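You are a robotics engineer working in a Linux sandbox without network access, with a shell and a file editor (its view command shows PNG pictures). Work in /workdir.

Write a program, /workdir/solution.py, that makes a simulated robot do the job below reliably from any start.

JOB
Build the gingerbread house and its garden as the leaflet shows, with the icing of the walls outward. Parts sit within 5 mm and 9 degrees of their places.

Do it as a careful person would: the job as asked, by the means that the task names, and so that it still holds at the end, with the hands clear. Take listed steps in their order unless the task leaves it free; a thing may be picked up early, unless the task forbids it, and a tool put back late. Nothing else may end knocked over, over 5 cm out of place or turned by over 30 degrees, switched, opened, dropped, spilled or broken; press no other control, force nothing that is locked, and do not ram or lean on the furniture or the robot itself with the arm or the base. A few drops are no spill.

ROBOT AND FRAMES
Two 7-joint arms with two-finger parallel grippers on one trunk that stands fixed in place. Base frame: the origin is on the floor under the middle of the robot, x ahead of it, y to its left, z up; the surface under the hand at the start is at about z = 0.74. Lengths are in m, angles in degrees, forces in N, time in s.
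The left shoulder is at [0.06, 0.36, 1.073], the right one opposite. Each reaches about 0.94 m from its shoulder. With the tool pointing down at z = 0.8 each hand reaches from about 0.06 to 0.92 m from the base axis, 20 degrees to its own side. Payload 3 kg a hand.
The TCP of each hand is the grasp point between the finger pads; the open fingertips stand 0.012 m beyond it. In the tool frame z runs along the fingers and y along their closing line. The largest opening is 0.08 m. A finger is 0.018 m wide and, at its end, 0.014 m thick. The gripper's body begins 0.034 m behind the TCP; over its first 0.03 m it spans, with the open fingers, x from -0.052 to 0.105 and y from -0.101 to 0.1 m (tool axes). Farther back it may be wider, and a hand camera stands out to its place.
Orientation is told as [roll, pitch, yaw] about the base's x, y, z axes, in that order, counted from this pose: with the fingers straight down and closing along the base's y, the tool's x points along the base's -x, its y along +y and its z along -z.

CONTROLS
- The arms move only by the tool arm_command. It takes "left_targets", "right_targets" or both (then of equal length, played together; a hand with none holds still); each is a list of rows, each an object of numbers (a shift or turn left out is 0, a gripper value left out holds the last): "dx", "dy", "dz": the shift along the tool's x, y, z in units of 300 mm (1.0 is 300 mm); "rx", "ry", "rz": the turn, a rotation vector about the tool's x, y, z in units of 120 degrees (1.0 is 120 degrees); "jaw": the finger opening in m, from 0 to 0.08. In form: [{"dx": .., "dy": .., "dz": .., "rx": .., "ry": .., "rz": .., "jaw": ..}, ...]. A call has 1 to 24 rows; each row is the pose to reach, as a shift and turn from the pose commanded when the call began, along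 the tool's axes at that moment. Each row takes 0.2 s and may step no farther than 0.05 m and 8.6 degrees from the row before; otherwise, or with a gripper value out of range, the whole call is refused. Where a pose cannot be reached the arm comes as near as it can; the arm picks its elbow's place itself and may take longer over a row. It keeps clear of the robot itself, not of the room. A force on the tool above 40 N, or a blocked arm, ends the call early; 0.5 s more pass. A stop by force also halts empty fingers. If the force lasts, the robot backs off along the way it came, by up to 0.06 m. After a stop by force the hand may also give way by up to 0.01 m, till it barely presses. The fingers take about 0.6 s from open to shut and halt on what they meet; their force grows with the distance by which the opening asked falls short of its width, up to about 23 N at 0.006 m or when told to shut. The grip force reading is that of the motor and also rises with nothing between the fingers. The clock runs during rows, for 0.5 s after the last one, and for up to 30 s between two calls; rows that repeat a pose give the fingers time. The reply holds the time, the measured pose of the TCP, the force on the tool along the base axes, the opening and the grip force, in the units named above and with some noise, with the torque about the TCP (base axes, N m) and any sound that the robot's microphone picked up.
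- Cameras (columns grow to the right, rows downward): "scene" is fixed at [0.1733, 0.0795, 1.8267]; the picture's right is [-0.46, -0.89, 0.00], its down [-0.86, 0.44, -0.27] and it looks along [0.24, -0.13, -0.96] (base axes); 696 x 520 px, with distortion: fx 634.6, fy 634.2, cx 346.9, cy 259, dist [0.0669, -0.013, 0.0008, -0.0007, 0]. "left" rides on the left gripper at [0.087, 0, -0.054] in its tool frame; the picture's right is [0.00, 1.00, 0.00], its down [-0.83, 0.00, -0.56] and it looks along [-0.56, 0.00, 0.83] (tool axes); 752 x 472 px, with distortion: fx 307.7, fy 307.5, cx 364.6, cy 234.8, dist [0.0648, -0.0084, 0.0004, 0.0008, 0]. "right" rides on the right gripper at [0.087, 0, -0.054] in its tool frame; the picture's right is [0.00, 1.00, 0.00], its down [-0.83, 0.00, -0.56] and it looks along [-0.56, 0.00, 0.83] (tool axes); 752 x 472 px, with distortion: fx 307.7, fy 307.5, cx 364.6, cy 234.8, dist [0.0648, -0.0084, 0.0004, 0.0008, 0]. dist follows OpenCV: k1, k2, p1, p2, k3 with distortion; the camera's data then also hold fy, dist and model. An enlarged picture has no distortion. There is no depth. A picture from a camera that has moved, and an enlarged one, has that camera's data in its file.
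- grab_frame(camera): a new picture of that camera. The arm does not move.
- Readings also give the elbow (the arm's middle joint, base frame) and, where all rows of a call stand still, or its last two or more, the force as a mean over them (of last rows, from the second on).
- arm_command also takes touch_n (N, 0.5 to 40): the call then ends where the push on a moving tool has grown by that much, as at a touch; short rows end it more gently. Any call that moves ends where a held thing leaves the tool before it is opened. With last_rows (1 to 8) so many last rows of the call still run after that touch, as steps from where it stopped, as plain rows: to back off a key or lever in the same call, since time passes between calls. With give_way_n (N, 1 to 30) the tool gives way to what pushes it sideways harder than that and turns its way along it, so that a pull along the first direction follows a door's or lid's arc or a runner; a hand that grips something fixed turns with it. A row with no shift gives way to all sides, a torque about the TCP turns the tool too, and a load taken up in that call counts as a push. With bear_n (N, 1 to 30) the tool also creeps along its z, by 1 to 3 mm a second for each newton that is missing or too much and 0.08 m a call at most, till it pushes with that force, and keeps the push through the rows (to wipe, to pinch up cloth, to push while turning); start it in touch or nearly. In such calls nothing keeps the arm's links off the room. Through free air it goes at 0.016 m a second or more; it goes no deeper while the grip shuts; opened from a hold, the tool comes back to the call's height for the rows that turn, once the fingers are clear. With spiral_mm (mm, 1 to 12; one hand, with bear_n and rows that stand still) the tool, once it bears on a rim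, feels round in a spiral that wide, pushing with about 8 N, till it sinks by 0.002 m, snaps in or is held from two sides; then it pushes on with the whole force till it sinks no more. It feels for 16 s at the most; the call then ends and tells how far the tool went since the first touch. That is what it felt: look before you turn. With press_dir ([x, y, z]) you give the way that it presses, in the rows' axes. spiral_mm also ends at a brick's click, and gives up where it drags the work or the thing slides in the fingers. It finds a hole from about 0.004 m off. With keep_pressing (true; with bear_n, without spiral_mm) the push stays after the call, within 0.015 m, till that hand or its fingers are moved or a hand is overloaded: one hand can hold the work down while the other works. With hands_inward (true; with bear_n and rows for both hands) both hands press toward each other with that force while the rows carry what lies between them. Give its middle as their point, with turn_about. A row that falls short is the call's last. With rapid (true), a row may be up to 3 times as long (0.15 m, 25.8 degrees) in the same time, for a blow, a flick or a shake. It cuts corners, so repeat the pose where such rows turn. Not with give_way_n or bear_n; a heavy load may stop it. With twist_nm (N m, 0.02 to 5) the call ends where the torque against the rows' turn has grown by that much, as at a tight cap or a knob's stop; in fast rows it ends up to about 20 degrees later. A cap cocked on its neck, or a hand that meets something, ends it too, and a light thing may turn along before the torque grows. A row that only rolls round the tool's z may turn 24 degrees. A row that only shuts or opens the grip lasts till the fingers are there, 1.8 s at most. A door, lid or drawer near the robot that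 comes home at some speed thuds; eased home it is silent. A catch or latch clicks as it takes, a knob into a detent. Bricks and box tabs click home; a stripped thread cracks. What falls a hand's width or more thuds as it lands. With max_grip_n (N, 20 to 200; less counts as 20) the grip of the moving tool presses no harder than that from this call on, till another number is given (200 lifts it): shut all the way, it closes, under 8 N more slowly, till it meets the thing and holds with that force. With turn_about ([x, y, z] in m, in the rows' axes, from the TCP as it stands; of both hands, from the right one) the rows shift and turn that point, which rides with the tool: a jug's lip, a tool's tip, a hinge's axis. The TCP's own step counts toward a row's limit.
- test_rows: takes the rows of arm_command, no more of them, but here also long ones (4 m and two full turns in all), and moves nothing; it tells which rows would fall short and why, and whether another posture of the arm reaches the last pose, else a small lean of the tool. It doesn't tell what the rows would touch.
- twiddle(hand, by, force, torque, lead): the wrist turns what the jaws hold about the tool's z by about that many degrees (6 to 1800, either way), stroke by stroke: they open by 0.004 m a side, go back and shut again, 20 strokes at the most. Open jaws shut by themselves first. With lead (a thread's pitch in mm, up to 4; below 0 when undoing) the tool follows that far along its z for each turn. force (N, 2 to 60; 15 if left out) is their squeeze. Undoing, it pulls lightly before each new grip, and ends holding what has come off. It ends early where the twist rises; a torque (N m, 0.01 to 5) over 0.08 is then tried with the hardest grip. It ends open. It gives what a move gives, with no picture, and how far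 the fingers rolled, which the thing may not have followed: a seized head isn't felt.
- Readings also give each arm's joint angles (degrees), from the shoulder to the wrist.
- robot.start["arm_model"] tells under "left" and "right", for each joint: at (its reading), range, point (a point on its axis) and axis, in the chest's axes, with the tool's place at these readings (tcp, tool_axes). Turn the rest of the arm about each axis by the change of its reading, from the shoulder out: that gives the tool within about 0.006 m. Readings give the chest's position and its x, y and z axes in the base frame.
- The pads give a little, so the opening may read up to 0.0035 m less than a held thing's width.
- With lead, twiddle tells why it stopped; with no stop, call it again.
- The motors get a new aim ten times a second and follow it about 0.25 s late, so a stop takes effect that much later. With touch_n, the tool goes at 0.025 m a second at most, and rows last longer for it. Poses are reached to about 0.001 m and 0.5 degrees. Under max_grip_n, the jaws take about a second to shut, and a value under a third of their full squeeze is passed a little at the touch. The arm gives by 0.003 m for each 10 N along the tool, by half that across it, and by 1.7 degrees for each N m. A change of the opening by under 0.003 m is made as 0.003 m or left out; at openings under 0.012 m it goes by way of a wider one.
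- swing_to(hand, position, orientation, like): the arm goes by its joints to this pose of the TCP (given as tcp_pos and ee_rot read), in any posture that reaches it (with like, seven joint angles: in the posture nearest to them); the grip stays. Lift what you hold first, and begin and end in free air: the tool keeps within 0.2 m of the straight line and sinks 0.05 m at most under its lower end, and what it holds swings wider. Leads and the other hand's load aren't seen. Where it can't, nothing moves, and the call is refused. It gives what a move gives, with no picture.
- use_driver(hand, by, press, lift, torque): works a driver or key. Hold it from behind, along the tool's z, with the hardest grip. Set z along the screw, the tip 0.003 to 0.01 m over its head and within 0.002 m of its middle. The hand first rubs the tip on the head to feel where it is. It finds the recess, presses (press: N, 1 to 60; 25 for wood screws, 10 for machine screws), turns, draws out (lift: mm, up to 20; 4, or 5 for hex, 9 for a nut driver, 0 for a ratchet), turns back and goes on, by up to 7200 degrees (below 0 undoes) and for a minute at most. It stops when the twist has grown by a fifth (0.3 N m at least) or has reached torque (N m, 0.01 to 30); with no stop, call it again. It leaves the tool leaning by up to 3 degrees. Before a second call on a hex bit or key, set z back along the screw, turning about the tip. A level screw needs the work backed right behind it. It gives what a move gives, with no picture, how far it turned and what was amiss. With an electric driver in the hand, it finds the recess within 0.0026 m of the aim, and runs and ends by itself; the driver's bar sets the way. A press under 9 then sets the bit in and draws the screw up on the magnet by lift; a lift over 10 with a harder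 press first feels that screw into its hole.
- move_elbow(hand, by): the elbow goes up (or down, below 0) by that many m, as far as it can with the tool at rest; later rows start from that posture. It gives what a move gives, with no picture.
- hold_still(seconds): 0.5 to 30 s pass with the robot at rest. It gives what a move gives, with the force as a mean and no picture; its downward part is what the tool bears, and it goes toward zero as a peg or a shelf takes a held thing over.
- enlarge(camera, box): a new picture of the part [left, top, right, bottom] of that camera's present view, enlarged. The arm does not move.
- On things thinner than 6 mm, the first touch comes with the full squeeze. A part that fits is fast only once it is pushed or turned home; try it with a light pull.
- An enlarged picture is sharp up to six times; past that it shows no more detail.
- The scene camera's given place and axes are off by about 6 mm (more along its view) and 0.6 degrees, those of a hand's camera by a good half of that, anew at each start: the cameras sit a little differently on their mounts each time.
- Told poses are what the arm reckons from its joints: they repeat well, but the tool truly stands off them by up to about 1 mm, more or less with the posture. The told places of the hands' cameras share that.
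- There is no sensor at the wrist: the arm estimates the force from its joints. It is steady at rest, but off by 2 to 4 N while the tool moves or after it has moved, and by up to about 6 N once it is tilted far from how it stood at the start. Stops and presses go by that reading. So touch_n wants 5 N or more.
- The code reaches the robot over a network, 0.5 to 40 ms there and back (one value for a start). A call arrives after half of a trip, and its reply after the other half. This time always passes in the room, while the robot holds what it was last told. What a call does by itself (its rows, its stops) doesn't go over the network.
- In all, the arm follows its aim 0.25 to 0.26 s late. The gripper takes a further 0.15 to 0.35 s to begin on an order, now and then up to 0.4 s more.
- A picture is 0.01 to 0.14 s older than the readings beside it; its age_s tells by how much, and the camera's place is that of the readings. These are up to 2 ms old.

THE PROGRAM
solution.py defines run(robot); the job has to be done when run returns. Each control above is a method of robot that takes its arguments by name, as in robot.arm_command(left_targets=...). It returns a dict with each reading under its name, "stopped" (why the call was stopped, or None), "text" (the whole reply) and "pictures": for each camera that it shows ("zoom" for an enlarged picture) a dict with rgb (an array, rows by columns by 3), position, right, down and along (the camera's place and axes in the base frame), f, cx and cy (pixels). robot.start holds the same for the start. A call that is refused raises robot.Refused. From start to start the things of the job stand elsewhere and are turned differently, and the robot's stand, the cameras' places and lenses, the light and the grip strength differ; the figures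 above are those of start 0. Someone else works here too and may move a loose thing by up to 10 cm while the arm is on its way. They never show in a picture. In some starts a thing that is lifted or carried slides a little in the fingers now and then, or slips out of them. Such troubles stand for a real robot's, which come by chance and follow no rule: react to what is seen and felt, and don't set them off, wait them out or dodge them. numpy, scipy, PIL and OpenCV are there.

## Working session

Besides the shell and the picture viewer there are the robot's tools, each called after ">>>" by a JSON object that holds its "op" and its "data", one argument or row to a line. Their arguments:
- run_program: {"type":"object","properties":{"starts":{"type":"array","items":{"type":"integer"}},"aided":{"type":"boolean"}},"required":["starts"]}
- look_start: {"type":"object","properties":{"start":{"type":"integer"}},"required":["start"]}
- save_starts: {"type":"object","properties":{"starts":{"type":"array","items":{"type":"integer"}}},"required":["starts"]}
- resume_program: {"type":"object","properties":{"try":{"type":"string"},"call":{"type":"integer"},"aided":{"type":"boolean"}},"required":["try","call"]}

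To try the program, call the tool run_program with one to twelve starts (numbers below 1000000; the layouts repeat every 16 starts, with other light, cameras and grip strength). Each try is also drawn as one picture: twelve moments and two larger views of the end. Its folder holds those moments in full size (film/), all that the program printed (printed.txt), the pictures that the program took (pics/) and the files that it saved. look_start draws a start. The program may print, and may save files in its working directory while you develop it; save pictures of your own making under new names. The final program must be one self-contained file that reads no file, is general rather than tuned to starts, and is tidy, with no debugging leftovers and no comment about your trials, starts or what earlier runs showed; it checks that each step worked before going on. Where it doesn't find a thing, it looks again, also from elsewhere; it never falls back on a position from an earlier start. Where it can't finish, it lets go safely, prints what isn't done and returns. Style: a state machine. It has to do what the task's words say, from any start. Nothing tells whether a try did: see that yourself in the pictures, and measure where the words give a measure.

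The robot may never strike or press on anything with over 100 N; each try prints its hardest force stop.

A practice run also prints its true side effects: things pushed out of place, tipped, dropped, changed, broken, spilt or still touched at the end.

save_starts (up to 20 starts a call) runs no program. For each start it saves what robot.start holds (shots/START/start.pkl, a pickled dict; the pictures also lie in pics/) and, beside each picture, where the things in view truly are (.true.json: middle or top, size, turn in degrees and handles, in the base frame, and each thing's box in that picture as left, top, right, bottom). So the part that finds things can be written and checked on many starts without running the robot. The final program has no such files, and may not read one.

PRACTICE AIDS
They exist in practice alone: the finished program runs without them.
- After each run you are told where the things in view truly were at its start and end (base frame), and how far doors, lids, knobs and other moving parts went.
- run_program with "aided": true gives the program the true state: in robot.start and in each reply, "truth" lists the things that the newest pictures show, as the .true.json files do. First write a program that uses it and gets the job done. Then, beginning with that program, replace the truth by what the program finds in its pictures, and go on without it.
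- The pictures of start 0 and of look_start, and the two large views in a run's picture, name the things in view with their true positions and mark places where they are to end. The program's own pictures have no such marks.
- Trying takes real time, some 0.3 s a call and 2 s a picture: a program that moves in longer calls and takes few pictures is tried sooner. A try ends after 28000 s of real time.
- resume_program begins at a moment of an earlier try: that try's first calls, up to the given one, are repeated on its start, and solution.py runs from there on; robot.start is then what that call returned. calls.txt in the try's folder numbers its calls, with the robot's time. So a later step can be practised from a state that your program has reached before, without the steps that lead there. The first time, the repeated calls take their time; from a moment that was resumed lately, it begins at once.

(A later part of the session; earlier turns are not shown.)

```bash
cd /workdir; cat dev/src/60_plan.py dev/src/65_world.py
```

```text
# ------------------------------------------------------------------------------------- planning

class Relief:
    """The height of the scene over each square millimetre.  A hand clear of it is also clear on its way up."""

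    CORNER, SIZE = np.array([100, -850]), (1700, 950)
    MARGINS = (0.6, 1, 2, 3, 5, 8, 24)

    def __init__(self, bodies, table):
        height = np.full(self.SIZE, table, np.float32)
        for body in bodies:
            for corners, planes in zip(body.shape.pieces, body.shape.planes):
                corners = moved(body.pose, corners)[:, :2] - self.CORNER
                (x0, y0), (x1, y1) = np.clip([corners.min(0), corners.max(0) + 2], 0, self.SIZE[::-1]).astype(int)
                x, y = np.meshgrid(np.arange(x0, x1) + self.CORNER[0], np.arange(y0, y1) + self.CORNER[1])
                enter, leave = crossing(planes, moved(inverse(body.pose), np.stack([x, y, 0 * x], -1)), body.pose[2, :3])
                height[y0:y1, x0:x1] = np.maximum(height[y0:y1, x0:x1], np.where(enter < leave, leave, 0))
        self.levels, grown = [], 0
        for margin in self.MARGINS:
            for _ in range(grown, int(margin)):
                grown += 1
                height = cv2.dilate(height, cv2.getStructuringElement(cv2.MORPH_RECT if grown % 2 == 0 else cv2.MORPH_CROSS, (3, 3)))
            self.levels.append(height.ravel())

    def clearance(self, points, most=8):
        """For each set of points, the margin by which it stands clear; below zero where it does not."""
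        cells = np.clip(points[..., :2] - self.CORNER + 0.5, 0, np.subtract(self.SIZE[::-1], 1)).astype(int)
        cells = cells[..., 1] * self.SIZE[1] + cells[..., 0]
        return np.max([np.minimum((points[..., 2] - level[cells]).min(-1), margin)
                       for margin, level in zip(self.MARGINS, self.levels) if margin <= most], 0)

    def hand_clearance(self, tools, opening):
        """The same for a hand at each of some poses; its body needs more room than its fingers."""
        fingers = np.vstack([moved(body.pose, FINGER.skin) for body in hand_bodies(np.eye(4), opening)[1:]])
        room = self.clearance(moved(tools, np.vstack([fingers[::6], PALM.corners])), 0.6)
        free = room > 0
        if free.any():
            room[free] = np.minimum(self.clearance(moved(tools[free], fingers)),
                                    self.clearance(moved(tools[free], PALM.skin)) * 1.25 - 2)
        return room


def tightness(room):
    """The cost of passing things at this distance."""
    return np.where(room >= 0.9, 6 / np.maximum(room, 0.9) - 0.75, np.inf)


def backed_off(tool, distance=18.0):
    """The tool drawn back from a grip, as steeply as the open fingers allow."""
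    closing = tool[..., :3, 1]
    return shifted(tool, distance * unit(UP - closing * closing[..., 2:]))


Stance = namedtuple("Stance", "cost tool gap drop joints")
Plan = namedtuple("Plan", "cost arm hold pick target")


class Planner:
    """Chooses postures, grips, ways and viewpoints for an arm among the things of a scene."""

    BALL = unit(np.vstack([turned([(1, 0), (0.8, -0.6), (0.4, -0.9)], 8), -UP]))
    HAND = np.array([(0, -65, -70), (0, 0, -70), (0, 65, -70), (85, 0, -65), (0, 0, 0), (0, 0, 55.0)])
    LIFTS = (0, 35, 70, 110, 160, 220, 290)

    def __init__(self, arm, relief):
        self.arm, self.chain, self.relief, self.known = arm, arm.chain, relief, {}
        self.others = None

    def hand_points(self, load=None):
        points = [moved(body.pose, body.shape.skin[::2]) for body in hand_bodies(np.eye(4), self.arm.opening)]
        return np.vstack(points + ([] if load is None else [load]))

    def outline(self, chain, joints):
        """The balls of an arm and of its hand."""
        centres, radii = chain.spheres(joints)
        return (np.concatenate([centres, moved(chain.forward(joints)[0], self.HAND)], 1),
                np.r_[radii, 55, 55, 55, 35, 55, 55])

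    def arm_clear(self, joints, of_other=False):
        """Whether the arm in each posture keeps off the scene and the trunk, and if asked off the other arm."""
        centres, radii = self.outline(self.chain, joints)
        points = (centres[:, :7, None] + radii[:7, None, None] * self.BALL).reshape(len(joints), -1, 3)
        clear = self.relief.clearance(points) >= 8
        clear &= (norm(centres[..., :2]) - radii > 130).all(1) & (centres[:, 4:, 0] - radii[4:] > 110).all(1)
        if of_other:
            other = self.arm.other
            others, sizes = self.outline(other.chain, other.joints[None] if self.others is None else self.others)
            clear &= (norm(centres[:, None, :, None] - others[:, None]) - radii[:, None] - sizes > 25).all((1, 2, 3))
        return clear

    def posture(self, tool, lift=0.0, of_other=False):
        """The cost and the joint angles of the best posture for the pose from which the tool can also rise, or None."""
        joints, reached = self.chain.solve(tool, np.vstack([self.chain.SEEDS, self.arm.joints]), True)
        joints = joints[reached & self.arm_clear(joints, of_other)]
        costs = self.chain.strain(joints) + norm(joints - self.arm.joints) / 400
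        for k in np.argsort(costs)[:4]:
            above = self.chain.follow(joints[k], raised(tool, lift)) if lift else joints[k]
            if above is not None:
                return costs[k] + max(self.chain.strain(above) - self.chain.strain(joints[k]), 0), joints[k]
        return None

    def stances(self, tools, width, drops, turn=None):
        """The ways to stand at these poses of the tool with the fingers open, the cheapest first."""
        tools, found = tools[(tools[:, 2, 2] < -0.35) & (np.abs(tools[:, 2, 1]) < 0.62)], []
        for (drop, drop_cost), (gap, gap_cost) in itertools.product(drops, ((7, 0), (4, 0.4), (2.5, 1.2))):
            if not len(tools):
                break
            poses = raised(tools, drop)
            room = self.relief.hand_clearance(poses, width + 2 * gap)
            askew = (np.abs(tools[:, 2, 1]) > 0.08) & (room > 0)
            if askew.any():
                room[askew] = np.minimum(room[askew], self.relief.hand_clearance(backed_off(poses[askew]), width + 2 * gap))
            if turn is not None:
                room = np.minimum(room, self.relief.hand_clearance(turn @ tools, width))
            costs = tightness(room) + drop_cost + gap_cost + (angle(tools[:, :3, 2], -UP) / 50) ** 2
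            found += [Stance(cost, tool, gap, drop, None) for cost, tool in zip(costs, tools) if np.isfinite(cost)]
        return sorted(found, key=lambda stance: stance.cost)

    def best_stance(self, stances, bound=np.inf):
        """The stance that is cheapest with its posture counted, or None."""
        best = None
        for stance in stances:
            if stance.cost >= (best.cost if best else bound):
                break
            key = tuple(np.round(np.r_[stance.tool[:3, :3].ravel() * 12, stance.tool[:3, 3] / 60]))
                self.known[key] = self.posture(raised(stance.tool, stance.drop), 90)
            if self.known[key]:
                cost = stance.cost + 0.5 * self.known[key][0]
                if cost < (best.cost if best else bound):
                    best = stance._replace(cost=cost, joints=self.known[key][1])
        return best

    def plan(self, kind, pose, target, bound=np.inf, avoid=()):
        """The cheapest way to take a part from its pose to a target with one grip, or None."""
        options, best = [], None
        picks = levelled(kind, pose) @ kind.spins
        for hold in kind.holds:
            pick = [stance for stance in self.stances(picks @ hold.tool, hold.width, ((0, 0),))
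                    if all(norm(offset(stance.tool, other) * (1, 1, 1, 0.3, 0.3, 0.3)) > 3 for other in avoid)]
            place = self.placings(kind, hold.tool, hold.width, target) if pick else []
            if place:
                options.append((hold.cost + pick[0].cost + place[0].cost, hold, pick, place))
        for least, hold, pick, place in sorted(options, key=lambda option: option[0]):
            if least >= bound:
                break
            pick = self.best_stance(pick, bound - hold.cost - place[0].cost)
            place = pick and self.best_stance(place, bound - hold.cost - pick.cost)
            if place:
                bound = hold.cost + pick.cost + place.cost
                best = Plan(bound, self.arm, hold, pick, target)
        return best

    def placings(self, kind, grip, width, target):
        """The stances for setting down a part that is held with the tool at grip in its frame."""
        tools = levelled(kind, target.pose) @ kind.spins @ grip
        return self.stances(tools, width, target.drops, target.entry if target.turn else None)

    def way(self, goal, joints, load):
        """How far to rise first, and the postures before and after a swing that ends over the goal; or None."""
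        points = self.hand_points(load)

        def ends(tool, start):
            for lift in self.LIFTS:
                start = self.chain.follow(start, raised(tool, lift)) if lift else start
                if start is None:
                    return
                if self.relief.clearance(moved(raised(tool, lift), points), 24) >= 18:
                    yield lift, start

        here = self.chain.forward(self.arm.joints[None])[0][0]
        pairs = itertools.product(ends(here, self.arm.joints), ends(goal, joints))
        for (rise, start), (_, end) in sorted(pairs, key=lambda pair: pair[0][0] + pair[1][0]):
            path = np.linspace(start, end, 5 + int(np.abs(end - start).max() / 2.5))
            tools = self.chain.forward(path)[0]
            if (self.relief.clearance(moved(tools, points), 24) >= 15).all() and self.arm_clear(path, True)[1:].all():
                return rise, start, end
        return None

    def legs(self, start, end):
        """The postures at which to break a swing so that the tool keeps near straight lines."""
        places = self.chain.forward(np.linspace(start, end, 9))[0][:, :3, 3]
        bow = norm(places - np.linspace(places[0], places[-1], 9)).max()
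        if bow < 110 and places[:, 2].min() > places[[0, -1], 2].min() - 25 and np.abs(end - start).max() < 130:
            return [end]
        return self.legs(start, (start + end) / 2) + self.legs((start + end) / 2, end)

    def travel(self, goal, joints, load=None):
        """Brings the tool to the goal: up, across by a swing of the joints, and down."""
        way = self.way(goal, joints, load)
        if way is None:
            ready = frame((430, 330 * self.arm.side, 1130)) @ DOWN
            posture = self.posture(ready, of_other=True)
            if not posture or norm(offset(self.arm.tool, ready)) < 20 or not self.way(ready, posture[1], load):
                raise Setback(f"no free way for the {self.arm.name} arm")
            self.travel(ready, posture[1], load)
            return self.travel(goal, joints, load)
        rise, start, end = way
        if rise:
            self.arm.move(raised(self.arm.tool, rise))
        for posture in self.legs(start, end):
            self.arm.swing(self.chain.forward(posture[None])[0][0], posture)
        if norm(offset(self.arm.tool, goal)) > 6:
            self.arm.move(goal, 5.0, touch=12)

    def go(self, tool, load=None):
        """Travels to a pose in the best posture for it."""
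        posture = self.posture(tool, of_other=True)
        if not posture:
            raise Setback(f"the {self.arm.name} arm does not reach a pose")
        self.travel(tool, posture[1], load)

    def aimed(self, point, distance, yaw, slant):
        """The tool's pose at which its camera looks at the point, from a slant off the vertical."""
        tool = frame(ry=angle(self.arm.mount[:3, 2], UP) - slant, rz=yaw) @ DOWN
        camera = tool @ self.arm.mount
        return shifted(tool, point - distance * camera[:3, 2] - camera[:3, 3])

    def viewpoints(self, point, distances, slants, worth, yaws=range(0, 360, 30)):
        """Reachable poses for a look at the point, with their postures, the best first by what each camera is worth."""
        tools = np.array([self.aimed(point, *choice) for choice in itertools.product(distances, yaws, slants)])
        tools = tools[self.relief.clearance(moved(tools, self.hand_points()), 24) >= 20]
        costs = [norm(tool[:3, 3] - point) / 250 - worth(self.arm.camera(tool)) for tool in tools]
        found = []
        for k in np.argsort(costs):
            if len(found) > 2 and costs[k] > found[0][0]:
                break
            if posture := self.posture(tools[k], of_other=True):
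                found = sorted(found + [(costs[k] + 0.25 * posture[0], tools[k], posture[1])], key=lambda entry: entry[0])
        return [entry[1:] for entry in found]

    def visit(self, viewpoints):
        """Travels to the first of the viewpoints to which there is a way.  Returns whether there was one."""
        for tool, joints in viewpoints[:5]:
            try:
                self.travel(tool, joints)
                return True
            except Setback:
                continue
        return False


def levelled(kind, pose):
    """The pose; of a round part, the one of its equal poses in which its y axis lies level."""
    if len(kind.spins) <= 2 or abs(pose[2, 2]) > 0.99:
        return pose
    return pose @ frame(rz=heading(pose[2, :2]))


class Target:
    """Where a part is to be set down: its pose there, how deep it goes in and from which heights it may be let go."""

    def __init__(self, pose, depth, drops, turn=0, step=None):
        self.pose, self.depth, self.drops, self.turn, self.step = pose, depth, drops, turn, step

    @property
    def entry(self):
        """The motion that lifts the part from its place to where it is turned straight on its way down."""
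        middle = frame(self.pose[:3, 3])
        return raised(middle @ frame(rz=self.turn), self.depth + 12) @ inverse(middle)


# ---------------------------------------------------------------------------------------- world

class World:
    """What is believed about the things on the table, and the looks that keep the belief true."""

    TABLE = ((150, 950), (-750, 750))
    OVERLOOKS = ((480, 240, 1120), (400, 300, 1200), (560, 200, 1180))
    GAUGE_VIEWS = ((0, 0), (45, 39), (-45, 44), (-135, 34), (-90, 4), (-90, 35), (90, 30))
    STANDING = (1.5, 1.5, 0.5, 1.5, 1.0, 1.5)

    def __init__(self, rig):
        self.rig, self.arms = rig, rig.arms
        self.base, self.rack, self.board = self.slabs = [Body(BASE), Body(RACK), Body(BOARD)]
        self.parts, self.leaflets, self.table = [], [], 740.0

    def scene(self, *without):
        return [body for body in self.slabs + self.parts if body.pose is not None and body not in without]

    def floor(self, points):
        return ground(points, self.slabs, self.table)

    def relief(self, *without):
        beside = [] if self.rack.pose is None else [Body(NEIGHBOURS, self.rack.pose)]
        return Relief(self.scene(*without) + self.leaflets + beside, self.table)

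    def planner(self, arm, *without):
        return Planner(arm, self.relief(*without))

    def nearest_arms(self, point):
        return self.arms if point[1] > self.base.centre[1] else self.arms[::-1]

    def shift(self, slab, pose):
        """Believes the slab to be at the pose, with all that stands in it."""
        for part in self.scene(*self.slabs):
            if part.slab is slab:
                part.pose = pose @ inverse(slab.pose) @ part.pose
        slab.pose = pose

    def park(self, arm):
        """Takes the arm out of the way, up and to its own side."""
        rest = frame((350, 540 * arm.side, 1120), rz=20 * arm.side) @ DOWN
        if norm(offset(arm.tool, rest)) > 20:
            self.planner(arm).go(rest)

    def bring(self, planner, tool, joints, load=None):
        """Travels with an arm, after taking the other one away if it stands in the way."""
        if not (planner.arm_clear(joints[None], True)[0] and planner.way(tool, joints, load)):
            self.park(planner.arm.other)
        planner.travel(tool, joints, load)

    def overlook(self):
        """Finds the base, the rack and the board from high above, and returns the views."""
        views = []
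        for x, y, z in self.OVERLOOKS:
            for arm in self.arms:
                self.planner(arm).go(frame((x, y * arm.side, z), ry=20) @ DOWN)
            views += [arm.look() for arm in self.arms]
            base = match_template(views, WHITE, self.table + BASE_HEIGHT, slab_template(BASE), self.TABLE, 4, range(0, 360, 3))
            trays = match_template(views, WOOD | GINGER, self.table + TRAY_HEIGHT, slab_template(RACK), self.TABLE, 4,
                                   range(-180, 0, 3), 2)
            found = base + sorted(trays, key=lambda peak: -peak[1][1, 3])
            if min(score for score, _ in found) > 0.3:
                for slab, (_, pose) in zip(self.slabs, found):
                    self.shift(slab, fit(Body(slab.shape, pose), views, [], SLIDING, (12, 6, 4)).pose)
                return views
        raise Setback("the base, the rack and the board were not all found")

    def gauge(self, arm):
        """Views of the empty base from several sides, each with the base's fit in it."""
        shots, planner = [], self.planner(arm)
        for yaw, slant in self.GAUGE_VIEWS:
            tool = planner.aimed(self.base.pose[:3, 3], 270, yaw * arm.side, slant)
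            posture = len(shots) < 5 and planner.posture(tool, of_other=True)
            if posture and planner.way(tool, posture[1], None):
                planner.travel(tool, posture[1])
                view = arm.look()
                found = fit(self.base, [view], [], (10, 10, 8, 0.7, 0.7, 3), (12, 6, 3))
                found = fit(Body(BASE, found.pose), [view], [], FREE, (2, 1.5))
                if found.quality > 0.4:
                    shots.append((view, found))
        if len(shots) < 3:
            raise Setback(f"the {arm.name} camera did not see the base well")
        return shots

    def survey(self):
        """Finds the slabs, calibrates the cameras on the base and then finds the leaflets and the parts."""
        self.parts = []
        views = dict(zip(self.overlook(), itertools.cycle(self.arms)))
        back = moved(self.base.pose, BASE.corners)[:, 0].max()
        self.leaflets = [Body(LEAFLET, frame((back + 20, y, self.table), rz=-90)) for y in (-460, 0, 460)]
        shots = []
        for arm in self.arms[::-1]:
            self.park(arm.other)
            shots += [(arm, view, found) for view, found in self.gauge(arm)]
        mounts, shifts, self.base.pose = calibrate([(self.arms.index(arm), view.pose, found) for arm, view, found in shots],
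                                                   self.base.pose)
        views.update({view: arm for arm, view, _ in shots})
        for arm, mount, shift in zip(self.arms, mounts, shifts):
            whites = [view.tint(moved(found.pose, BASE.core * (1, 1, 0))) for by, view, found in shots if by is arm]
            gain = 1 / np.median(whites, 0)
            arm.mount, arm.shift, arm.gain = arm.mount @ mount, arm.shift + shift, arm.gain * gain
            for view in (view for view, by in views.items() if by is arm):
                view.pose, view.rgb, view.maps = shifted(view.pose @ mount, shift), view.rgb * np.float32(gain), {}
        peaks = match_template(list(views), WHITE, self.table, leaflet_template, ((back - 40, 1000), (-700, 900)), 4,
                               range(-130, -50, 2), 2)
        self.leaflets = [Body(LEAFLET, pose) for score, pose in peaks if score > 0.55] or self.leaflets
        for slab, kit in ((self.rack, RACK_PARTS), (self.board, BOARD_PARTS)):
            self.parts += [Part(kind, None if home is None else slab, None if home is None else slab.pose @ home)
                           for kind, home in kit]
        self.sweep(self.rack)
        self.sweep(self.board)

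    def sweep(self, slab):
        """Looks over the rack or the board from three sides, and finds the parts that belong there anew."""
        kinds = [kind for kind, _ in (RACK_PARTS if slab is self.rack else BOARD_PARTS)]
        parts = [part for part in self.parts if part.step is None and any(part.kind is kind for kind in kinds)]
        middle = slab.pose[:3, 3] + (-20, 25 * (slab is self.board), 0)
        views = self.views_of(middle + box((-120, 0, 120), (-150, 0, 150), (25,)), self.scene(), 3, (320,), (5, 30), None)
        self.shift(slab, fit(slab, views, self.scene(slab), SLIDING, (10, 5, 3)).pose)
        self.locate(parts, views, middle)

    def locate(self, parts, views, middle):
        """Checks the parts against the views, and searches round the middle for those that are not where they were."""
        for part in parts:
            if part.pose is not None:
                found = self.fit_part(part, views)
                if found.quality > (0.25 if part.slab else 0.5):
                    part.pose = found.pose
                elif sum(view.sees(part.marks, self.scene(part), 8).mean() for view in views) > 1.2:
                    part.pose = part.slab = None
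        area = np.r_[middle[:2] - 260, self.table + 3], np.r_[middle[:2] + 260, self.table + 80]
        for part in parts:
            if part.pose is None:
                fits = Search(part.shape, views, self.scene(), self.floor).fits(area)
                if fits and fits[0].quality > 0.55:
                    part.pose = fits[0].pose
                    part.pose = self.fit_part(part, views).pose

    def fit_part(self, part, views):
        """The fit of a part near where it is believed to be, standing in its hole or lying loose."""
        if part.slab is None:
            return refine(part.kind, part.pose, views, self.scene(part), self.floor)
        foot = shifted(part.pose, part.pose[:3, 2] * (part.slab.pose[2, 3] - part.pose[2, 3]))
        spread = self.STANDING if part.shape.colours[0] == GINGER else (1.5, 1.5, 0.7, 2, 2, 20)
        return fit(part, views, self.scene(part), spread, axes=foot)

    def views_of(self, points, scene, count, distances, slants, radius):
        """Views of the points from different sides, by the nearer arm if it can."""
        views, middle = [], points.mean(0)

        def worth(camera):
            apart = min([angle(middle - camera.origin, middle - view.origin) for view in views], default=0)
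            return 4 * camera.sees(points, scene, 8).mean() + 2 * ramp(apart, 0, 60)

        for arm in self.nearest_arms(middle):
            self.park(arm.other)
            planner = self.planner(arm)
            while len(views) < count and planner.visit(planner.viewpoints(middle, distances, slants, worth)):
                views.append(arm.look(middle if radius else None, radius))
            if len(views) == count:
                return views
        raise Setback("a place cannot be looked at")

    def study(self, part, count=2):
        """Close views of a part from different sides."""
        return self.views_of(part.marks, self.scene(part), count, (210, 270), (15, 35, 50), part.shape.radius + 25)

    def anchor(self, view, point):
        """Corrects the view's pose by the base as it shows round a point, and returns the correction."""
        found = fit(self.base, [view], self.scene(self.base), (1, 1, 0.7, 0.03, 0.03, 0.15), (3, 2, 1.5), frame(point))
        correction = self.base.pose @ inverse(found.pose)
        view.pose = correction @ view.pose
        return correction

    def track_base(self, views):
        """Follows the base if it was pushed a little.  Returns whether the views show it at all."""
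        found = fit(self.base, views, self.scene(self.base), (5, 5, 0.7, 0.03, 0.03, 1.5), (8, 4, 2, 1.5))
        change = offset(self.base.pose, found.pose)
        if found.quality > 0.3 and (norm(change[:2]) > 2.5 or abs(change[5]) > 1):
            self.shift(self.base, self.base.pose @ frame((*change[:2], 0), rz=change[5]))
        return found.quality > 0.3
```

```bash
cd /workdir; cat dev/src/70_job.py dev/debug.py dev/build.py dev/sum.py dev/show.py dev/off.py
```

```text
# ------------------------------------------------------------------------------------------ job

State = Enum("State", "SURVEY NEXT CHOOSE SEARCH STUDY PLAN PICK CARRY ALIGN SEAT RELEASE VERIFY RECOVER "
                      "INSPECT GIVE_UP PARK DONE")


class Job:
    """The state machine.  Each state is a method that returns the next state or raises a Setback."""

    PATIENCE = 8

    def __init__(self, robot):
        self.world = World(Rig(robot))
        self.step = self.part = self.route = self.arm = self.held = self.seat_pose = self.stance = None
        self.setbacks, self.searches, self.inspections, self.failed_grips = 0, 0, 0, []
        self.surveyed, self.drift, self.witness = False, np.eye(4), False

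    def run(self):
        state = State.SURVEY
        while state is not State.DONE:
            try:
                state = getattr(self, state.name.lower())()
            except Setback as setback:
                print(f"{self.step.kind.name if self.step else 'table'}, {state.name.lower()}: {setback}")
                self.setbacks += 1
                if state in (State.GIVE_UP, State.PARK):
                    state = State.PARK if state is State.GIVE_UP else State.DONE
                else:
                    state = State.RECOVER if self.setbacks < self.PATIENCE else State.GIVE_UP
        for step in self.steps_left():
            print(f"Not done: {step.kind.name}")

    def steps_left(self):
        return [step for step in STEPS if not any(part.step is step for part in self.world.parts)]

    def candidates(self):
        return [part for part in self.world.parts if part.kind is self.step.kind and part.step is None]

    def target(self):
        """Where the present step's part is to end."""
        step, base = self.step, self.world.base
        return Target(base.pose @ step.goal, step.kind.depth, step.kind.drops, step.entry_turn, step)

    def best_plan(self, part, target):
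        relief, plan = self.world.relief(part), None
        for arm, penalty in zip(self.world.nearest_arms(part.centre), (0, 1.5)):
            bound = plan.cost - penalty if plan else np.inf
            plan = Planner(arm, relief).plan(part.kind, part.pose, target, bound, self.failed_grips) or plan
            if plan and plan.cost < 5:
                break
        return plan

    # The states.

    def survey(self):
        self.world.survey()
        self.surveyed = True
        return State.NEXT

    def next(self):
        left = self.steps_left()
        if not left:
            self.step = None
            return State.INSPECT
        self.step, self.part, self.setbacks, self.searches, self.failed_grips = left[0], None, 0, 0, []
        return State.CHOOSE

    def choose(self):
        """Of the parts that would do for the step, takes the one that is easiest to bring."""
        parts = [part for part in self.candidates() if part.pose is not None]
        if not parts:
            return State.SEARCH
        plans = [len(parts) > 1 and self.best_plan(part, self.target()) for part in parts]
        self.part = parts[np.argmin([plan.cost if plan else 99 for plan in plans])]
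        return State.PLAN if self.part.slab and self.part.shape.colours[0] == GINGER else State.STUDY

    def search(self):
        """Looks for the step's part: over the rack or the board at first, then all over the table."""
        world, self.searches = self.world, self.searches + 1
        if self.searches > 1:
            world.overlook()
        world.sweep(world.rack if any(self.step.kind is kind for kind, _ in RACK_PARTS) else world.board)
        if all(part.pose is None for part in self.candidates()):
            raise Setback("not found")
        return State.CHOOSE

    def study(self):
        """Looks closely at the chosen part, to know just how it lies."""
        views = self.world.study(self.part)
        found = self.world.fit_part(self.part, views)
        if found.quality < (0.35 if self.part.slab else 0.55):
            self.part.pose = self.part.slab = None
            self.setbacks += 1
            return State.SEARCH
        self.part.pose = found.pose
        return State.PLAN

    def plan(self):
        self.route = self.best_plan(self.part, self.target())
        if not self.route:
            raise Setback("no grip would do")
        return State.PICK

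    def pick(self):
        """Looks at the part once more from just above, grips it and lifts it."""
        world, part, (_, arm, hold, stance, _) = self.world, self.part, self.route
        self.arm, planner = arm, world.planner(arm)
        tool = stance.tool
        arm.grip(hold.width + 2 * stance.gap)
        above = raised(backed_off(tool), 35)
        joints = arm.chain.follow(stance.joints, above)
        if joints is None:
            self.failed_grips.append(tool)
            raise Setback("the part cannot be reached")
        world.bring(planner, above, joints)
        view = arm.look(part.centre, part.shape.radius + 15)
        found = fit(part, [view], world.scene(part), (1, 1, 0.3, 0.3, 0.3, 1), (4, 2.5, 1.5), frame(part.centre))
        if found.quality < 0.3:
            self.setbacks += 1
            return State.STUDY
        tool = shifted(tool, moved(found.pose, part.shape.centre) - part.centre)
        self.failed_grips.append(tool)
        arm.move(backed_off(tool), 5, touch=10)
        arm.move(tool, 2.5, touch=8)
        arm.grip(0)
        if not -5 < arm.opening - hold.width < 2.5:
            raise Setback(f"the fingers closed to {arm.opening:.0f} mm")
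        self.failed_grips.pop()
        self.held = inverse(hold.tool)
        way = part.pose[:3, 2] if part.slab and part.kind.depth else UP
        part.slab = None
        arm.move(shifted(arm.tool, way * 25), 4)
        return State.CARRY

    def check_hold(self):
        if abs(self.arm.opening - self.route.hold.width + 1.5) > 4:
            raise Setback("the part slipped in the fingers")
        self.part.pose = self.arm.tool @ self.held

    def tool_at(self, height, turn=0.0):
        """Where the tool has to be told to go for the held part to stand at a height over its place."""
        middle = frame(self.seat_pose[:3, 3])
        return inverse(self.drift) @ raised(middle @ frame(rz=turn) @ inverse(middle) @ self.seat_pose, height) @ inverse(self.held)

    def carry(self):
        """Brings the part over its place, to where it hangs clear of all round it."""
        world, arm, part = self.world, self.arm, self.part
        self.check_hold()
        planner, target = world.planner(arm, part), self.target()
        self.stance = planner.best_stance(planner.placings(part.kind, inverse(self.held), self.route.hold.width, target))
        if not self.stance:
            raise Setback("the part cannot be set down with this grip")
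        self.seat_pose, self.drift = self.stance.tool @ self.held, np.eye(4)
        heights = np.arange(target.depth + 10, 150, 4)
        poses = np.array([self.tool_at(height, target.turn) @ self.held for height in heights])
        self.height = heights[np.argmax(planner.relief.clearance(moved(poses, part.shape.skin)) >= 7)]
        above = self.tool_at(self.height, target.turn)
        joints = arm.chain.follow(self.stance.joints, above)
        if joints is None:
            raise Setback("the place cannot be reached")
        world.bring(planner, above, joints, moved(self.held, part.shape.skin))
        self.check_hold()
        self.call_witness()
        return State.ALIGN

    def call_witness(self):
        """Brings the other arm's camera to where it sees the held part from the side, and its place."""
        world, part, tool = self.world, self.part, self.stance.tool
        points = np.vstack([part.marks, moved(self.seat_pose, part.shape.core)])
        scene, middle = world.scene(part), points.mean(0)
        scene += hand_bodies(tool, self.arm.opening)

        def worth(camera):
            sideways = abs(unit(middle - camera.origin) @ tool[:3, 1])
            return 4 * camera.sees(points, scene).mean() + 2 * min(sideways, 0.65)

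        planner = world.planner(self.arm.other)
        planner.others = np.array([self.arm.joints, self.stance.joints])
        self.witness = planner.visit(planner.viewpoints(middle, (340, 410, 480), (45, 55, 65), worth))

    def look_at_place(self):
        """Views of the part and its place by the witness and by the hand's own camera, corrected by the base."""
        world, point = self.world, self.seat_pose[:3, 3]
        middle = (self.part.centre + point) / 2
        views = [self.arm.other.look(middle, self.part.shape.radius + 55)] if self.witness else []
        views.append(self.arm.look())
        before = world.base.pose
        if not world.track_base(views):
            raise Setback("the base is not where it was")
        self.seat_pose = world.base.pose @ inverse(before) @ self.seat_pose
        self.drift = [world.anchor(view, point) for view in views][-1]
        return views

    def measure_hold(self, views):
        """Fits the part in the fingers."""
        tool, part = self.drift @ self.arm.tool, self.part
        spread = np.array([3, 0.6, 3, 2, 6, 2]) * (1 if self.witness else 0.4)
        found = fit(Body(part.shape, tool @ self.held), views, self.world.scene(part), spread, (8, 5, 3, 2, 1.5), tool)
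        if found.quality > 0.4:
            self.held = inverse(tool) @ found.pose
        part.pose = tool @ self.held
        return found.quality > 0.4

    def align(self):
        """Measures the part against its place, and lowers it to just over the mouth."""
        target = self.target()
        self.check_hold()
        views = self.look_at_place()
        self.measure_hold(views)
        for support in self.world.scene(*self.world.slabs):
            if self.part.kind is TREE_TOP and support.step and norm(support.pose[:3, 3] - self.seat_pose[:3, 3]) < 10:
                support.pose = self.world.fit_part(support, views).pose
                self.seat_pose[:2, 3] = moved(support.pose, (0, 0, 40))[:2]
        if self.height < target.depth + 25:
            return State.SEAT
        self.arm.move(self.tool_at(self.height - 4, target.turn), 3, touch=8)
        self.height = target.depth + 12
        self.arm.move(self.tool_at(self.height, target.turn), 2.5, touch=7)
        return State.ALIGN

    def seat(self):
        """Lowers the part gently into its place."""
        arm, target = self.arm, self.target()
        if target.turn:
            arm.move(self.tool_at(self.height - 2), 2, touch=10)
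        arm.move(self.tool_at(target.depth + 4), 2, touch=7)
        arm.glide(self.tool_at(self.stance.drop), 1.5, touch=7, lead=self.tool_at(target.depth + 2))
        self.check_hold()
        self.measure_hold(self.look_at_place())
        shift, turn = difference(self.part.shape, self.part.pose, raised(self.seat_pose, self.stance.drop))
        if shift > 4 or turn > 7:
            raise Setback(f"the part stopped {shift:.0f} mm and {turn:.0f} degrees off its place")
        return State.RELEASE

    def let_go(self, opening):
        self.held = None
        self.arm.grip(opening)
        self.arm.move(backed_off(self.arm.tool), 5)
        self.arm.move(raised(self.arm.tool, 35), 10)

    def release(self):
        self.part.pose, self.part.slab = self.seat_pose, self.world.base
        self.let_go(self.route.hold.width + 2 * self.stance.gap)
        return State.VERIFY

    def verify(self):
        """Checks that the part sits in its place."""
        world, part = self.world, self.part
        views = self.look_at_place()
        for leeway, closer in ((0.6, True), (0.85, False)):
            found = fit(part, views, world.scene(part), (3, 3, 4, 4, 4, 4), (6, 4, 2.5, 1.5))
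            shift, turn = difference(part.shape, found.pose, self.seat_pose)
            if found.quality > 0.45 and shift < 5 * leeway and turn < 9 * leeway:
                part.pose, part.step = found.pose, self.step
                return State.NEXT
            if closer:
                views = world.study(part)
                for view in views:
                    world.anchor(view, part.centre)
        part.pose, part.slab = (found.pose, world.base) if found.quality > 0.45 else (None, None)
        raise Setback(f"the part sits {shift:.0f} mm and {turn:.0f} degrees off its place")

    def recover(self):
        """After a setback: goes on with the part if it is still held, else lets go and begins the step again."""
        if not self.surveyed:
            return State.SURVEY
        arm = self.arm
        if self.held is not None and arm.opening > 2.5:
            arm.move(raised(arm.tool, 30), 5)
            return State.CARRY
        if self.held is not None:
            self.held = self.part.pose = None
        if arm and arm.tool[2, 3] < self.world.table + 160:
            self.let_go(max(arm.opening, self.route.hold.width + 2 * self.route.pick.gap))
        return State.CHOOSE if self.step else State.INSPECT

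    def inspect(self):
        return State.PARK

    def give_up(self):
        return State.PARK

    def park(self):
        for arm in self.world.arms:
            self.world.park(arm)
        return State.DONE


def run(robot):
    Job(robot).run()
# ---- development only
import pickle, time, traceback, sys
_LOG=open('log.txt','w',buffering=1); _REC=[]; _VIEWS={}; _N=[0]; _JOB=[None]; _TRUTH=[[]]; _STATE=['']
_NAMES={id(v):k for k,v in list(globals().items()) if isinstance(v,Shape)}
np.set_printoptions(precision=1,suppress=True,linewidth=200)
def _py(T): return np.r_[T[:3,3],Rotation.from_matrix(T[:3,:3]).as_euler('xyz',degrees=True)]
def _log(*a): print(*a,file=_LOG)
def _idx(j): return -1 if j is None or j.step is None else [s is j.step for s in STEPS].index(True)
def _pack(bs): return [(_NAMES[id(b.shape)],b.pose.copy()) for b in bs]
_call=Rig.call
def _rcall(self,control,**kw):
    _N[0]+=1
    try: r=_call(self,control,**kw)
    except Setback as e:
        _log('   REFUSED',_N[0],str(e)[:300]); raise
    if r.get('truth'): _TRUTH[0]=r['truth']
    if r.get('stopped'): _log('   STOP',_N[0],control,r['stopped'][:200].replace('stopped in row','row'),[np.round(r[h+'_wrist_force'],1) for h in('left','right')])
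    snd=[l for l in r.get('text','').split('\n') if 'sound' in l.lower() or 'heard' in l.lower()]
    if snd: _log('   SOUND',_N[0],snd)
    return r
Rig.call=_rcall
_look=Arm.look
def _alook(self,*a,**k):
    v=_look(self,*a,**k); v.n=_N[0]; v.arm=self; v.truth=_TRUTH[0]; return v
Arm.look=_alook
_fit=fit
def fit(body,views,scene,*a,**k):
    f=_fit(body,views,scene,*a,**k); who=sys._getframe(1).f_code.co_name
    if who=='refine': return f
    if who not in('fits','<listcomp>'): _note(who,body,views,scene,f)
    return f
def _note(who,body,views,scene,f):
    nm=_NAMES[id(body.shape)]; c=moved(f.pose,body.shape.centre)
    _REC.append(dict(who=who,step=_idx(_JOB[0]),state=_STATE[0],name=nm,start=body.pose.copy(),pose=f.pose,q=f.quality,scene=_pack(scene),
        views=[dict(n=v.n,pose=v.pose.copy(),focus=v.focus,middle=v.middle,lens=v.lens,hands=_pack(v.hands),gain=v.arm.gain) for v in views]))
    P=moved(f.pose,body.shape.corners); mid=(P.min(0)+P.max(0))/2
    tr=[(np.array(t['centre'])*1000-mid,t.get('tilt')) for t in views[-1].truth if 'centre' in t and norm(np.array(t['centre'])*1000-mid)<9 and who!='anchor'][:1]
    _log(f'   #{len(_REC)-1} {who} {nm} v{[v.n for v in views]} q={f.quality:.2f}/{f.last:.2f} d={offset(body.pose,f.pose)}',*(['T',*tr[0]] if tr else []))
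_refine=refine
def refine(kind,pose,views,scene,floor):
    f=_refine(kind,pose,views,scene,floor); _note('refine',Body(kind.shape,pose),views,scene,f); _log('      at',_py(f.pose)); return f
def _wrap(name):
    m=getattr(Job,name)
    def w(self):
        _JOB[0]=self; _STATE[0]=name; t=time.process_time(); n=_N[0]
        if name!='next': _log(f'{_idx(self)} {name.upper()} call {n} clock {self.world.rig.readings["clock"]:.0f}')
        try: r=m(self)
        except Setback as e:
            _log('   SETBACK',e); raise
        finally:
            if time.process_time()-t>3: _log(f'   cpu {time.process_time()-t:.1f}')
        if name=='plan':
            p=self.route; _log(f'   {self.step.kind.name} {p.arm.name} cost {p.cost:.1f} w {p.hold.width} hold {_py(p.hold.tool@DOWN)} gap {p.pick.gap} tool {_py(p.pick.tool@DOWN)}')
        if name=='pick': _log(f'   opening {self.arm.opening:.1f}')
        if name=='carry': _log(f'   cost {self.stance.cost:.1f} gap {self.stance.gap} drop {self.stance.drop} height {self.height} witness {self.witness} tool {_py(self.stance.tool@DOWN)}')
        if name=='verify': _log('   placed',offset(self.seat_pose,self.part.pose))
        if name=='next' and _idx(self)>=_STOP: return State.PARK
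        if name=='give_up' and self.step is not None and _SKIP and self.held is None:
            _log('   SKIPPED'); self.world.parts.append(Part(self.step.kind,None,None)); self.world.parts[-1].step=self.step; return State.NEXT
        return r
    setattr(Job,name,w)
_STOP=99; _SKIP=True
for _s in State:
    if _s is not State.DONE: _wrap(_s.name.lower())
_print=print
def print(*a,**k):
    if k or not str(a[0]).startswith('Not done'): _print(*a,**k)
def run(robot):
    try: Job(robot).run()
    except Exception:
        _log(traceback.format_exc()); print(traceback.format_exc()[-600:])
    finally:
        j=_JOB[0]; _log('END calls',_N[0],'cpu',round(time.process_time()))
        pickle.dump(dict(rec=_REC,parts=[(p.kind.name,p.pose,p.step is not None) for p in j.world.parts],slabs=_pack([s for s in j.world.slabs if s.pose is not None]),leaflets=_pack(j.world.leaflets),
            arms=[(a.mount,a.shift,a.gain) for a in j.world.arms]),open('rec.pkl','wb'))
"""build.py [dev|final] [extra.py ...] -> /workdir/solution.py (dev appends debug.py); always writes dev/sol.py (for offline use)"""
import sys,glob,os
here=os.path.dirname(os.path.abspath(__file__))
text=''.join(open(f).read() for f in sorted(glob.glob(here+'/src/*.py')))
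open(here+'/sol.py','w').write(text)
mode=sys.argv[1] if len(sys.argv)>1 else None
if mode=='dev': text+='\n\n'+open(here+'/debug.py').read()
for f in sys.argv[2:]: text+='\n\n'+open(f).read()
if mode: open(here+'/../solution.py','w').write(text)
"""sum.py RUNGLOB : one line per step, with what went wrong"""
import sys,glob,re
verbose='-v' in sys.argv
for d in sorted(glob.glob('/workdir/runs/'+sys.argv[1]+'*')):
    print('==',d.split('/')[-1]); line='';cur=None;bad=False;state=''
    def flush():
        if line and (bad or verbose): print(line)
    for l in open(d+'/log.txt'):
        l=l.rstrip(); m=re.match(r'(-?\d+) ([A-Z_]+) call (\d+)',l)
        if m:
            state=m[2]
            if m[1]!=cur: flush(); cur=m[1]; line=f'{cur}@{m[3]}:'; bad=False
            if state in('SEARCH','GIVE_UP','RECOVER'): line+=f' {state}@{m[3]}'; bad=True
        elif l.startswith('END') or l.startswith('Traceback') or not l.startswith(' '): flush(); line=''; print(l)
        elif 'SETBACK' in l or 'REFUSED' in l: line+=f' [{state}: {l.strip()[8:110]}]'; bad=True
        elif 'SOUND' in l: line+=' '+l.strip()[:90]; bad=True
        elif 'STOP' in l: line+=f' stop({state[:2]}{l.split()[1]}{"" if "as much as was asked" in l else " "+" ".join(l.split()[2:])[:90]})'; bad=bad or state!='SEAT' or "as much as was asked" not in l
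        elif m:=re.search(r'(left|right) cost ([\d.]+) w ([\d.]+)',l): line+=f' {m[1][0]}{m[2]}'; bad=bad or float(m[2])>9
        elif m:=re.search(r'cost ([\d.]+) gap ([\d.]+) drop ([\d.]+) height ([\d.]+) witness (\w+)',l): line+=f' c{m[1]}/g{m[2]}/d{m[3]}'+('' if m[5]=='True' else ' NOWITNESS')
        elif m:=re.search(r'#(\d+) (pick|measure_hold|verify|refine|fit_part|track_base|inspect) .* q=([\d.]+)',l):
            if float(m[3])<0.5: line+=f' #{m[1]}{m[2][:4]}={m[3]}'; bad=bad or cur!='-1'
        elif 'placed' in l: line+=' '+re.sub(r'\s+',' ',l[9:])
        elif 'cpu' in l and float(l.split()[-1])>12 and cur!='-1': line+=' cpu'+l.split()[-1]; bad=True
        elif 'NOTE' in l: line+=' '+l.strip()[5:]; bad=True
    flush()
"""show.py RUN idx idx ... : overlays of recorded fits -> pics/a.png ; 'f' prefix = full picture"""
from off import *
import glob,sol
def load(run):
    d=glob.glob(f'/workdir/runs/*{run}')[-1]; return d,pickle.load(open(d+'/rec.pkl','rb'))
def unpack(L): return [Body(getattr(sol,n),p) for n,p in L]
def views(d,r):
    out=[]
    for v in r['views']:
        calls=[l.split() for l in open(d+'/calls.txt') if l[0].isdigit()]
        k=[int(l[0]) for l in calls if l[3] in('grab_frame','enlarge')].index(v['n'])
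        f=sorted((g for g in glob.glob(d+'/pics/*.png') if '/000_' not in g),key=lambda g:int(os.path.basename(g).split('_')[0]))[k]
        p=dict(rgb=cv2.imread(f)[...,::-1],f=v['focus'][0],fy=v['focus'][1],cx=v['middle'][0]+.5,cy=v['middle'][1]+.5,dist=v['lens'])
        out.append(View(p,v['pose'],unpack(v['hands']),v['gain'])); out[-1].n=v['n']
    return out
if __name__=='__main__':
    ims=[];full=False
    for a in sys.argv[1:]:
        if 'start' in a: d,R=load(a); continue
        full=a[0]=='f'; k=int(a.lstrip('f')); r=R['rec'][k]; b=Body(getattr(sol,r['name']),r['pose']); sc=unpack(r['scene'])
        for v in views(d,r):
            im=draw(v,[b]+sc,[b]+sc) if full else draw(v,[b],sc,crop=b,size=380)
            ims.append(label(im,f"#{k} {r['who']} {r['name']} v{v.n} q{r['q']:.2f}"))
    grid(ims,2 if full else min(4,len(ims)))
"""offline helpers"""
import pickle,time,sys,os
from sol import *
np.set_printoptions(precision=2,suppress=True,linewidth=170)
def campose(p):
    T=np.eye(4); T[:3,:3]=Rotation.from_matrix(np.array([p['right'],p['down'],p['along']]).T).as_matrix(); T[:3,3]=np.array(p['position'])*1000; return T
def toolpose(rep,h): return frame(np.array(rep[h+'_tcp_pos'])*1000,*rep[h+'_ee_rot'])@DOWN
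def handbodies(T,w): return [Body(PALM,T),Body(FINGER,T@frame((0,w/2,0))),Body(FINGER,T@HALF_TURN@frame((0,w/2,0)))]
def mkview(e,corr=None,gain=1):
    T=campose(e['p']); T=T if corr is None else corr(e['h'],T)
    return View(e['p'],T,handbodies(toolpose(e['rep'],e['h']),e['rep'][e['h']+'_grip_width']*1000),gain)
def draw(view,bodies,scene=None,zoom=1,crop=None,edges=False,size=None):
    im=np.clip(view.rgb,0,255).astype(np.uint8)[...,::-1].copy(); o=np.zeros(2)
    if crop is not None:
        c,ins=view.project(crop.centre[None]); r=1.35*crop.shape.radius*view.focus[0]/norm(crop.centre-view.origin)+6
        if size: zoom=size/(2*r)
        o=c[0]-r; n=size or int(2*r*zoom)
        im=cv2.warpAffine(im,np.array([[zoom,0,-o[0]*zoom],[0,zoom,-o[1]*zoom]],float),(n,n),flags=cv2.INTER_CUBIC)
    elif zoom!=1: im=cv2.warpAffine(im,np.array([[zoom,0,0],[0,zoom,0]],float),(int(im.shape[1]*zoom),int(im.shape[0]*zoom)),flags=cv2.INTER_CUBIC)
    for b in bodies:
        sc=[x for x in (scene if scene is not None else bodies) if x is not b and x.shape is not b.shape or norm(x.centre-b.centre)>12]
        pts=view.outline(b,sc)[1]
        for u in view.project(pts)[0]: cv2.circle(im,tuple(((u-o)*zoom*8).astype(int)),6,(255,255,0),-1,cv2.LINE_AA,3)
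        if edges and (e:=view.edges(b,sc,2)):
            for u in view.project(e.seen)[0]: cv2.circle(im,tuple(((u-o)*zoom*8).astype(int)),6,(255,0,255),-1,cv2.LINE_AA,3)
    return im
def grid(ims,cols,f='/workdir/pics/a.png',scale=1):
    h=max(i.shape[0] for i in ims);w=max(i.shape[1] for i in ims);rows=-(-len(ims)//cols)
    M=np.zeros((h*rows,w*cols,3),np.uint8)
    for k,i in enumerate(ims): M[k//cols*h:k//cols*h+i.shape[0],k%cols*w:k%cols*w+i.shape[1]]=i
    if scale!=1: M=cv2.resize(M,None,fx=scale,fy=scale,interpolation=cv2.INTER_AREA)
    cv2.imwrite(f,M)
def label(im,s): cv2.putText(im,s,(2,12),0,.42,(0,0,0),3); cv2.putText(im,s,(2,12),0,.42,(0,255,255),1); return im
def py(T): return np.r_[T[:3,3],Rotation.from_matrix(T[:3,:3]).as_euler('xyz',degrees=True)]
```

```bash
cd /workdir
python dev/sum.py 011 -v | cut -c1-420
```

```text
== 011_start16
-1@0:
0@61: l0.6 c0.2/g7/d1.5  [ 0.2 1.4 0.1 0.8 -0.1 -0.2]
1@91: l0.8 c0.3/g7/d1.5  [-0.3 -0.2 -0.3 -0.4 0.2 -0.8]
2@124: l0.8 c0.5/g7/d1.5 [SEAT: the part stopped 4 mm and 11 degrees off its place] RECOVER@156 c1.3/g7/d5  [-0.1 -0.1 -1.3 -0.1 0.2 -0.2]
3@186: l1.1 c0.4/g7/d1.5 [SEAT: the part stopped 7 mm and 7 degrees off its place] RECOVER@218 c0.7/g7/d5 [SEAT: the part stopped 5 mm and 8 degrees off its place] RECOVER@241 c1.1/g7/d1.5 stop(SE260) [SEAT: the part stopped 6 mm and 1 degrees off its place] RECOVER@264 c0.6/g7/d5 [SEAT: the part stopped 15 mm and 7 degrees off its place] RECOVER@287 c0.3/g7/d1.5 #152meas=0.25 stop(AL298) [ALIGN: the left hand was he
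END calls 334 cpu 43
== 011_start17
-1@0:
0@59: l0.7 c0.3/g7/d1.5  [ 0.2 -0.7 -0. -0.1 0.1 0.3]
1@89: l0.8 c0.3/g7/d1.5  [ 0. 0.2 0.3 0.2 -0.2 -0.6]
2@123: l1.1 c0.5/g7/d1.5  [ 0.8 0.6 -1.7 0.6 -1.7 -0.7]
3@161: l1.5 c0.5/g7/d1.5 stop(SE189) [SEAT: the part stopped 4 mm and 4 degrees off its place] RECOVER@193 c0.4/g7/d1.5 stop(SE212) [SEAT: the part stopped 5 mm and 2 degrees off its place] RECOVER@216 c0.4/g7/d1.5 [SEAT: the part stopped 5 mm and 5 degrees off its place] RECOVER@241 c0.4/g7/d1.5 stop(SE260) [SEAT: the part stopped 5 mm and 3 degrees off its place] RECOVER@264 c0.4/g7/d1.5 stop(SE285) [SEAT: the part
4@319: r1.3 c0.9/g7/d1.0 #170meas=0.43 #174meas=0.38 #178veri=0.41 [VERIFY: no free way for the right arm] RECOVER@358 [STUDY: no free way for the right arm] RECOVER@358 [STUDY: no free way for the right arm] RECOVER@358 [STUDY: no free way for the right arm] RECOVER@358 [STUDY: no free way for the right arm] RECOVER@358 [STUDY: no free way for the right arm] RECOVER@358 [STUDY: no free way for the right arm] RECOVER
5@358: r1.7 c1.2/g7/d1.0 #184meas=0.39 #188meas=0.45 [SEAT: the part stopped 12 mm and 0 degrees off its place] RECOVER@391 c1.2/g7/d1.0 #192meas=0.30 #196meas=0.32 #200veri=0.04 #203veri=0.08 [VERIFY: the part sits 6 mm and 6 degrees off its place] RECOVER@420 l1.9 #205pick=0.32 c0.9/g7/d1.0 #209meas=0.44 #217veri=0.49 [VERIFY: no free way for the left arm] RECOVER@459 [STUDY: no free way for the left arm] RECOVER@4
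6@459: [STUDY: no free way for the left arm] RECOVER@459 [STUDY: no free way for the left arm] RECOVER@459 [STUDY: no free way for the left arm] RECOVER@459 [STUDY: no free way for the left arm] RECOVER@459 [STUDY: no free way for the left arm] RECOVER@459 [STUDY: no free way for the left arm] RECOVER@459 [STUDY: no free way for the left arm] RECOVER@459 [STUDY: no free way for the left arm] GIVE_UP@459
7@459: l1.4 c0.4/g7/d1.5 #222meas=0.43 stop(SE480) #226meas=0.42 [SEAT: the part stopped 13 mm and 2 degrees off its place] RECOVER@484 c0.3/g7/d1.5 #230meas=0.44 stop(SE495) #234meas=0.41 [SEAT: the part stopped 13 mm and 2 degrees off its place] RECOVER@499 c0.3/g7/d1.5 #238meas=0.37 stop(SE510) #242meas=0.37 [SEAT: the part stopped 13 mm and 0 degrees off its place] RECOVER@514 c0.3/g7/d1.5 #246meas=0.38 stop(SE52
END calls 549 cpu 93
== 011_start18
-1@0: #37fit_=0.00
0@60: l0.6 c0.2/g7/d1.5  [-0.4 -0.4 0.2 0. 0.2 -0.2]
1@90: l0.9 c0.4/g7/d1.5 [SEAT: the part stopped 5 mm and 5 degrees off its place] RECOVER@115 c0.3/g7/d1.5  [ 0.1 -1. 0.1 -1.1 -0.3 0.4]
2@137: l0.8 c0.6/g7/d1.5  [ 1.1 -0.3 -0.7 -0.3 -0.3 -0.1]
3@177: l0.9 c0.4/g7/d1.5 #105meas=0.42  [-0.2 -0.6 -1. -0.9 0.4 -0.3]
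4@215: r1.2 [CARRY: the part slipped in the fingers] RECOVER@232 [CARRY: the part slipped in the fingers] RECOVER@233 [CARRY: the part slipped in the fingers] RECOVER@234 [CARRY: the part slipped in the fingers] RECOVER@235 [CARRY: the part slipped in the fingers] RECOVER@236 [CARRY: the part slipped in the fingers] RECOVER@237 [CARRY: the part slipped in the fingers] RECOVER@238 [CARRY: the part slipped in the finge
END calls 240 cpu 36
== 011_start21
-1@0: #35fit_=0.47 #37fit_=0.00
0@59: l1.0 c0.4/g7/d1.5  [ 0.2 1.3 0.2 1. 0.1 -0.4]
1@89: l0.9 c0.6/g7/d1.5  [-0.1 0.2 0.7 -0.2 0. 0.6]
2@122: l1.3 c0.4/g7/d1.5 #84meas=0.37  [-0. -0.1 0.2 -0.5 0. 1.2]
3@161: l1.8 c0.4/g7/d1.5 stop(SE191) [SEAT: the part stopped 12 mm and 5 degrees off its place] RECOVER@195 c0.2/g7/d1.5 stop(SE215) [SEAT: the left hand was held up] RECOVER@215 c0.9/g7/d1.5 stop(SE234) [SEAT: the part stopped 7 mm and 6 degrees off its place] RECOVER@238 c0.3/g7/d1.5 stop(SE257) [SEAT: the part stopped 14 mm and 6 degrees off its place] RECOVER@261 c0.6/g7/d1.5 stop(SE280) [SEAT: the part stopped 1
END calls 354 cpu 45
```

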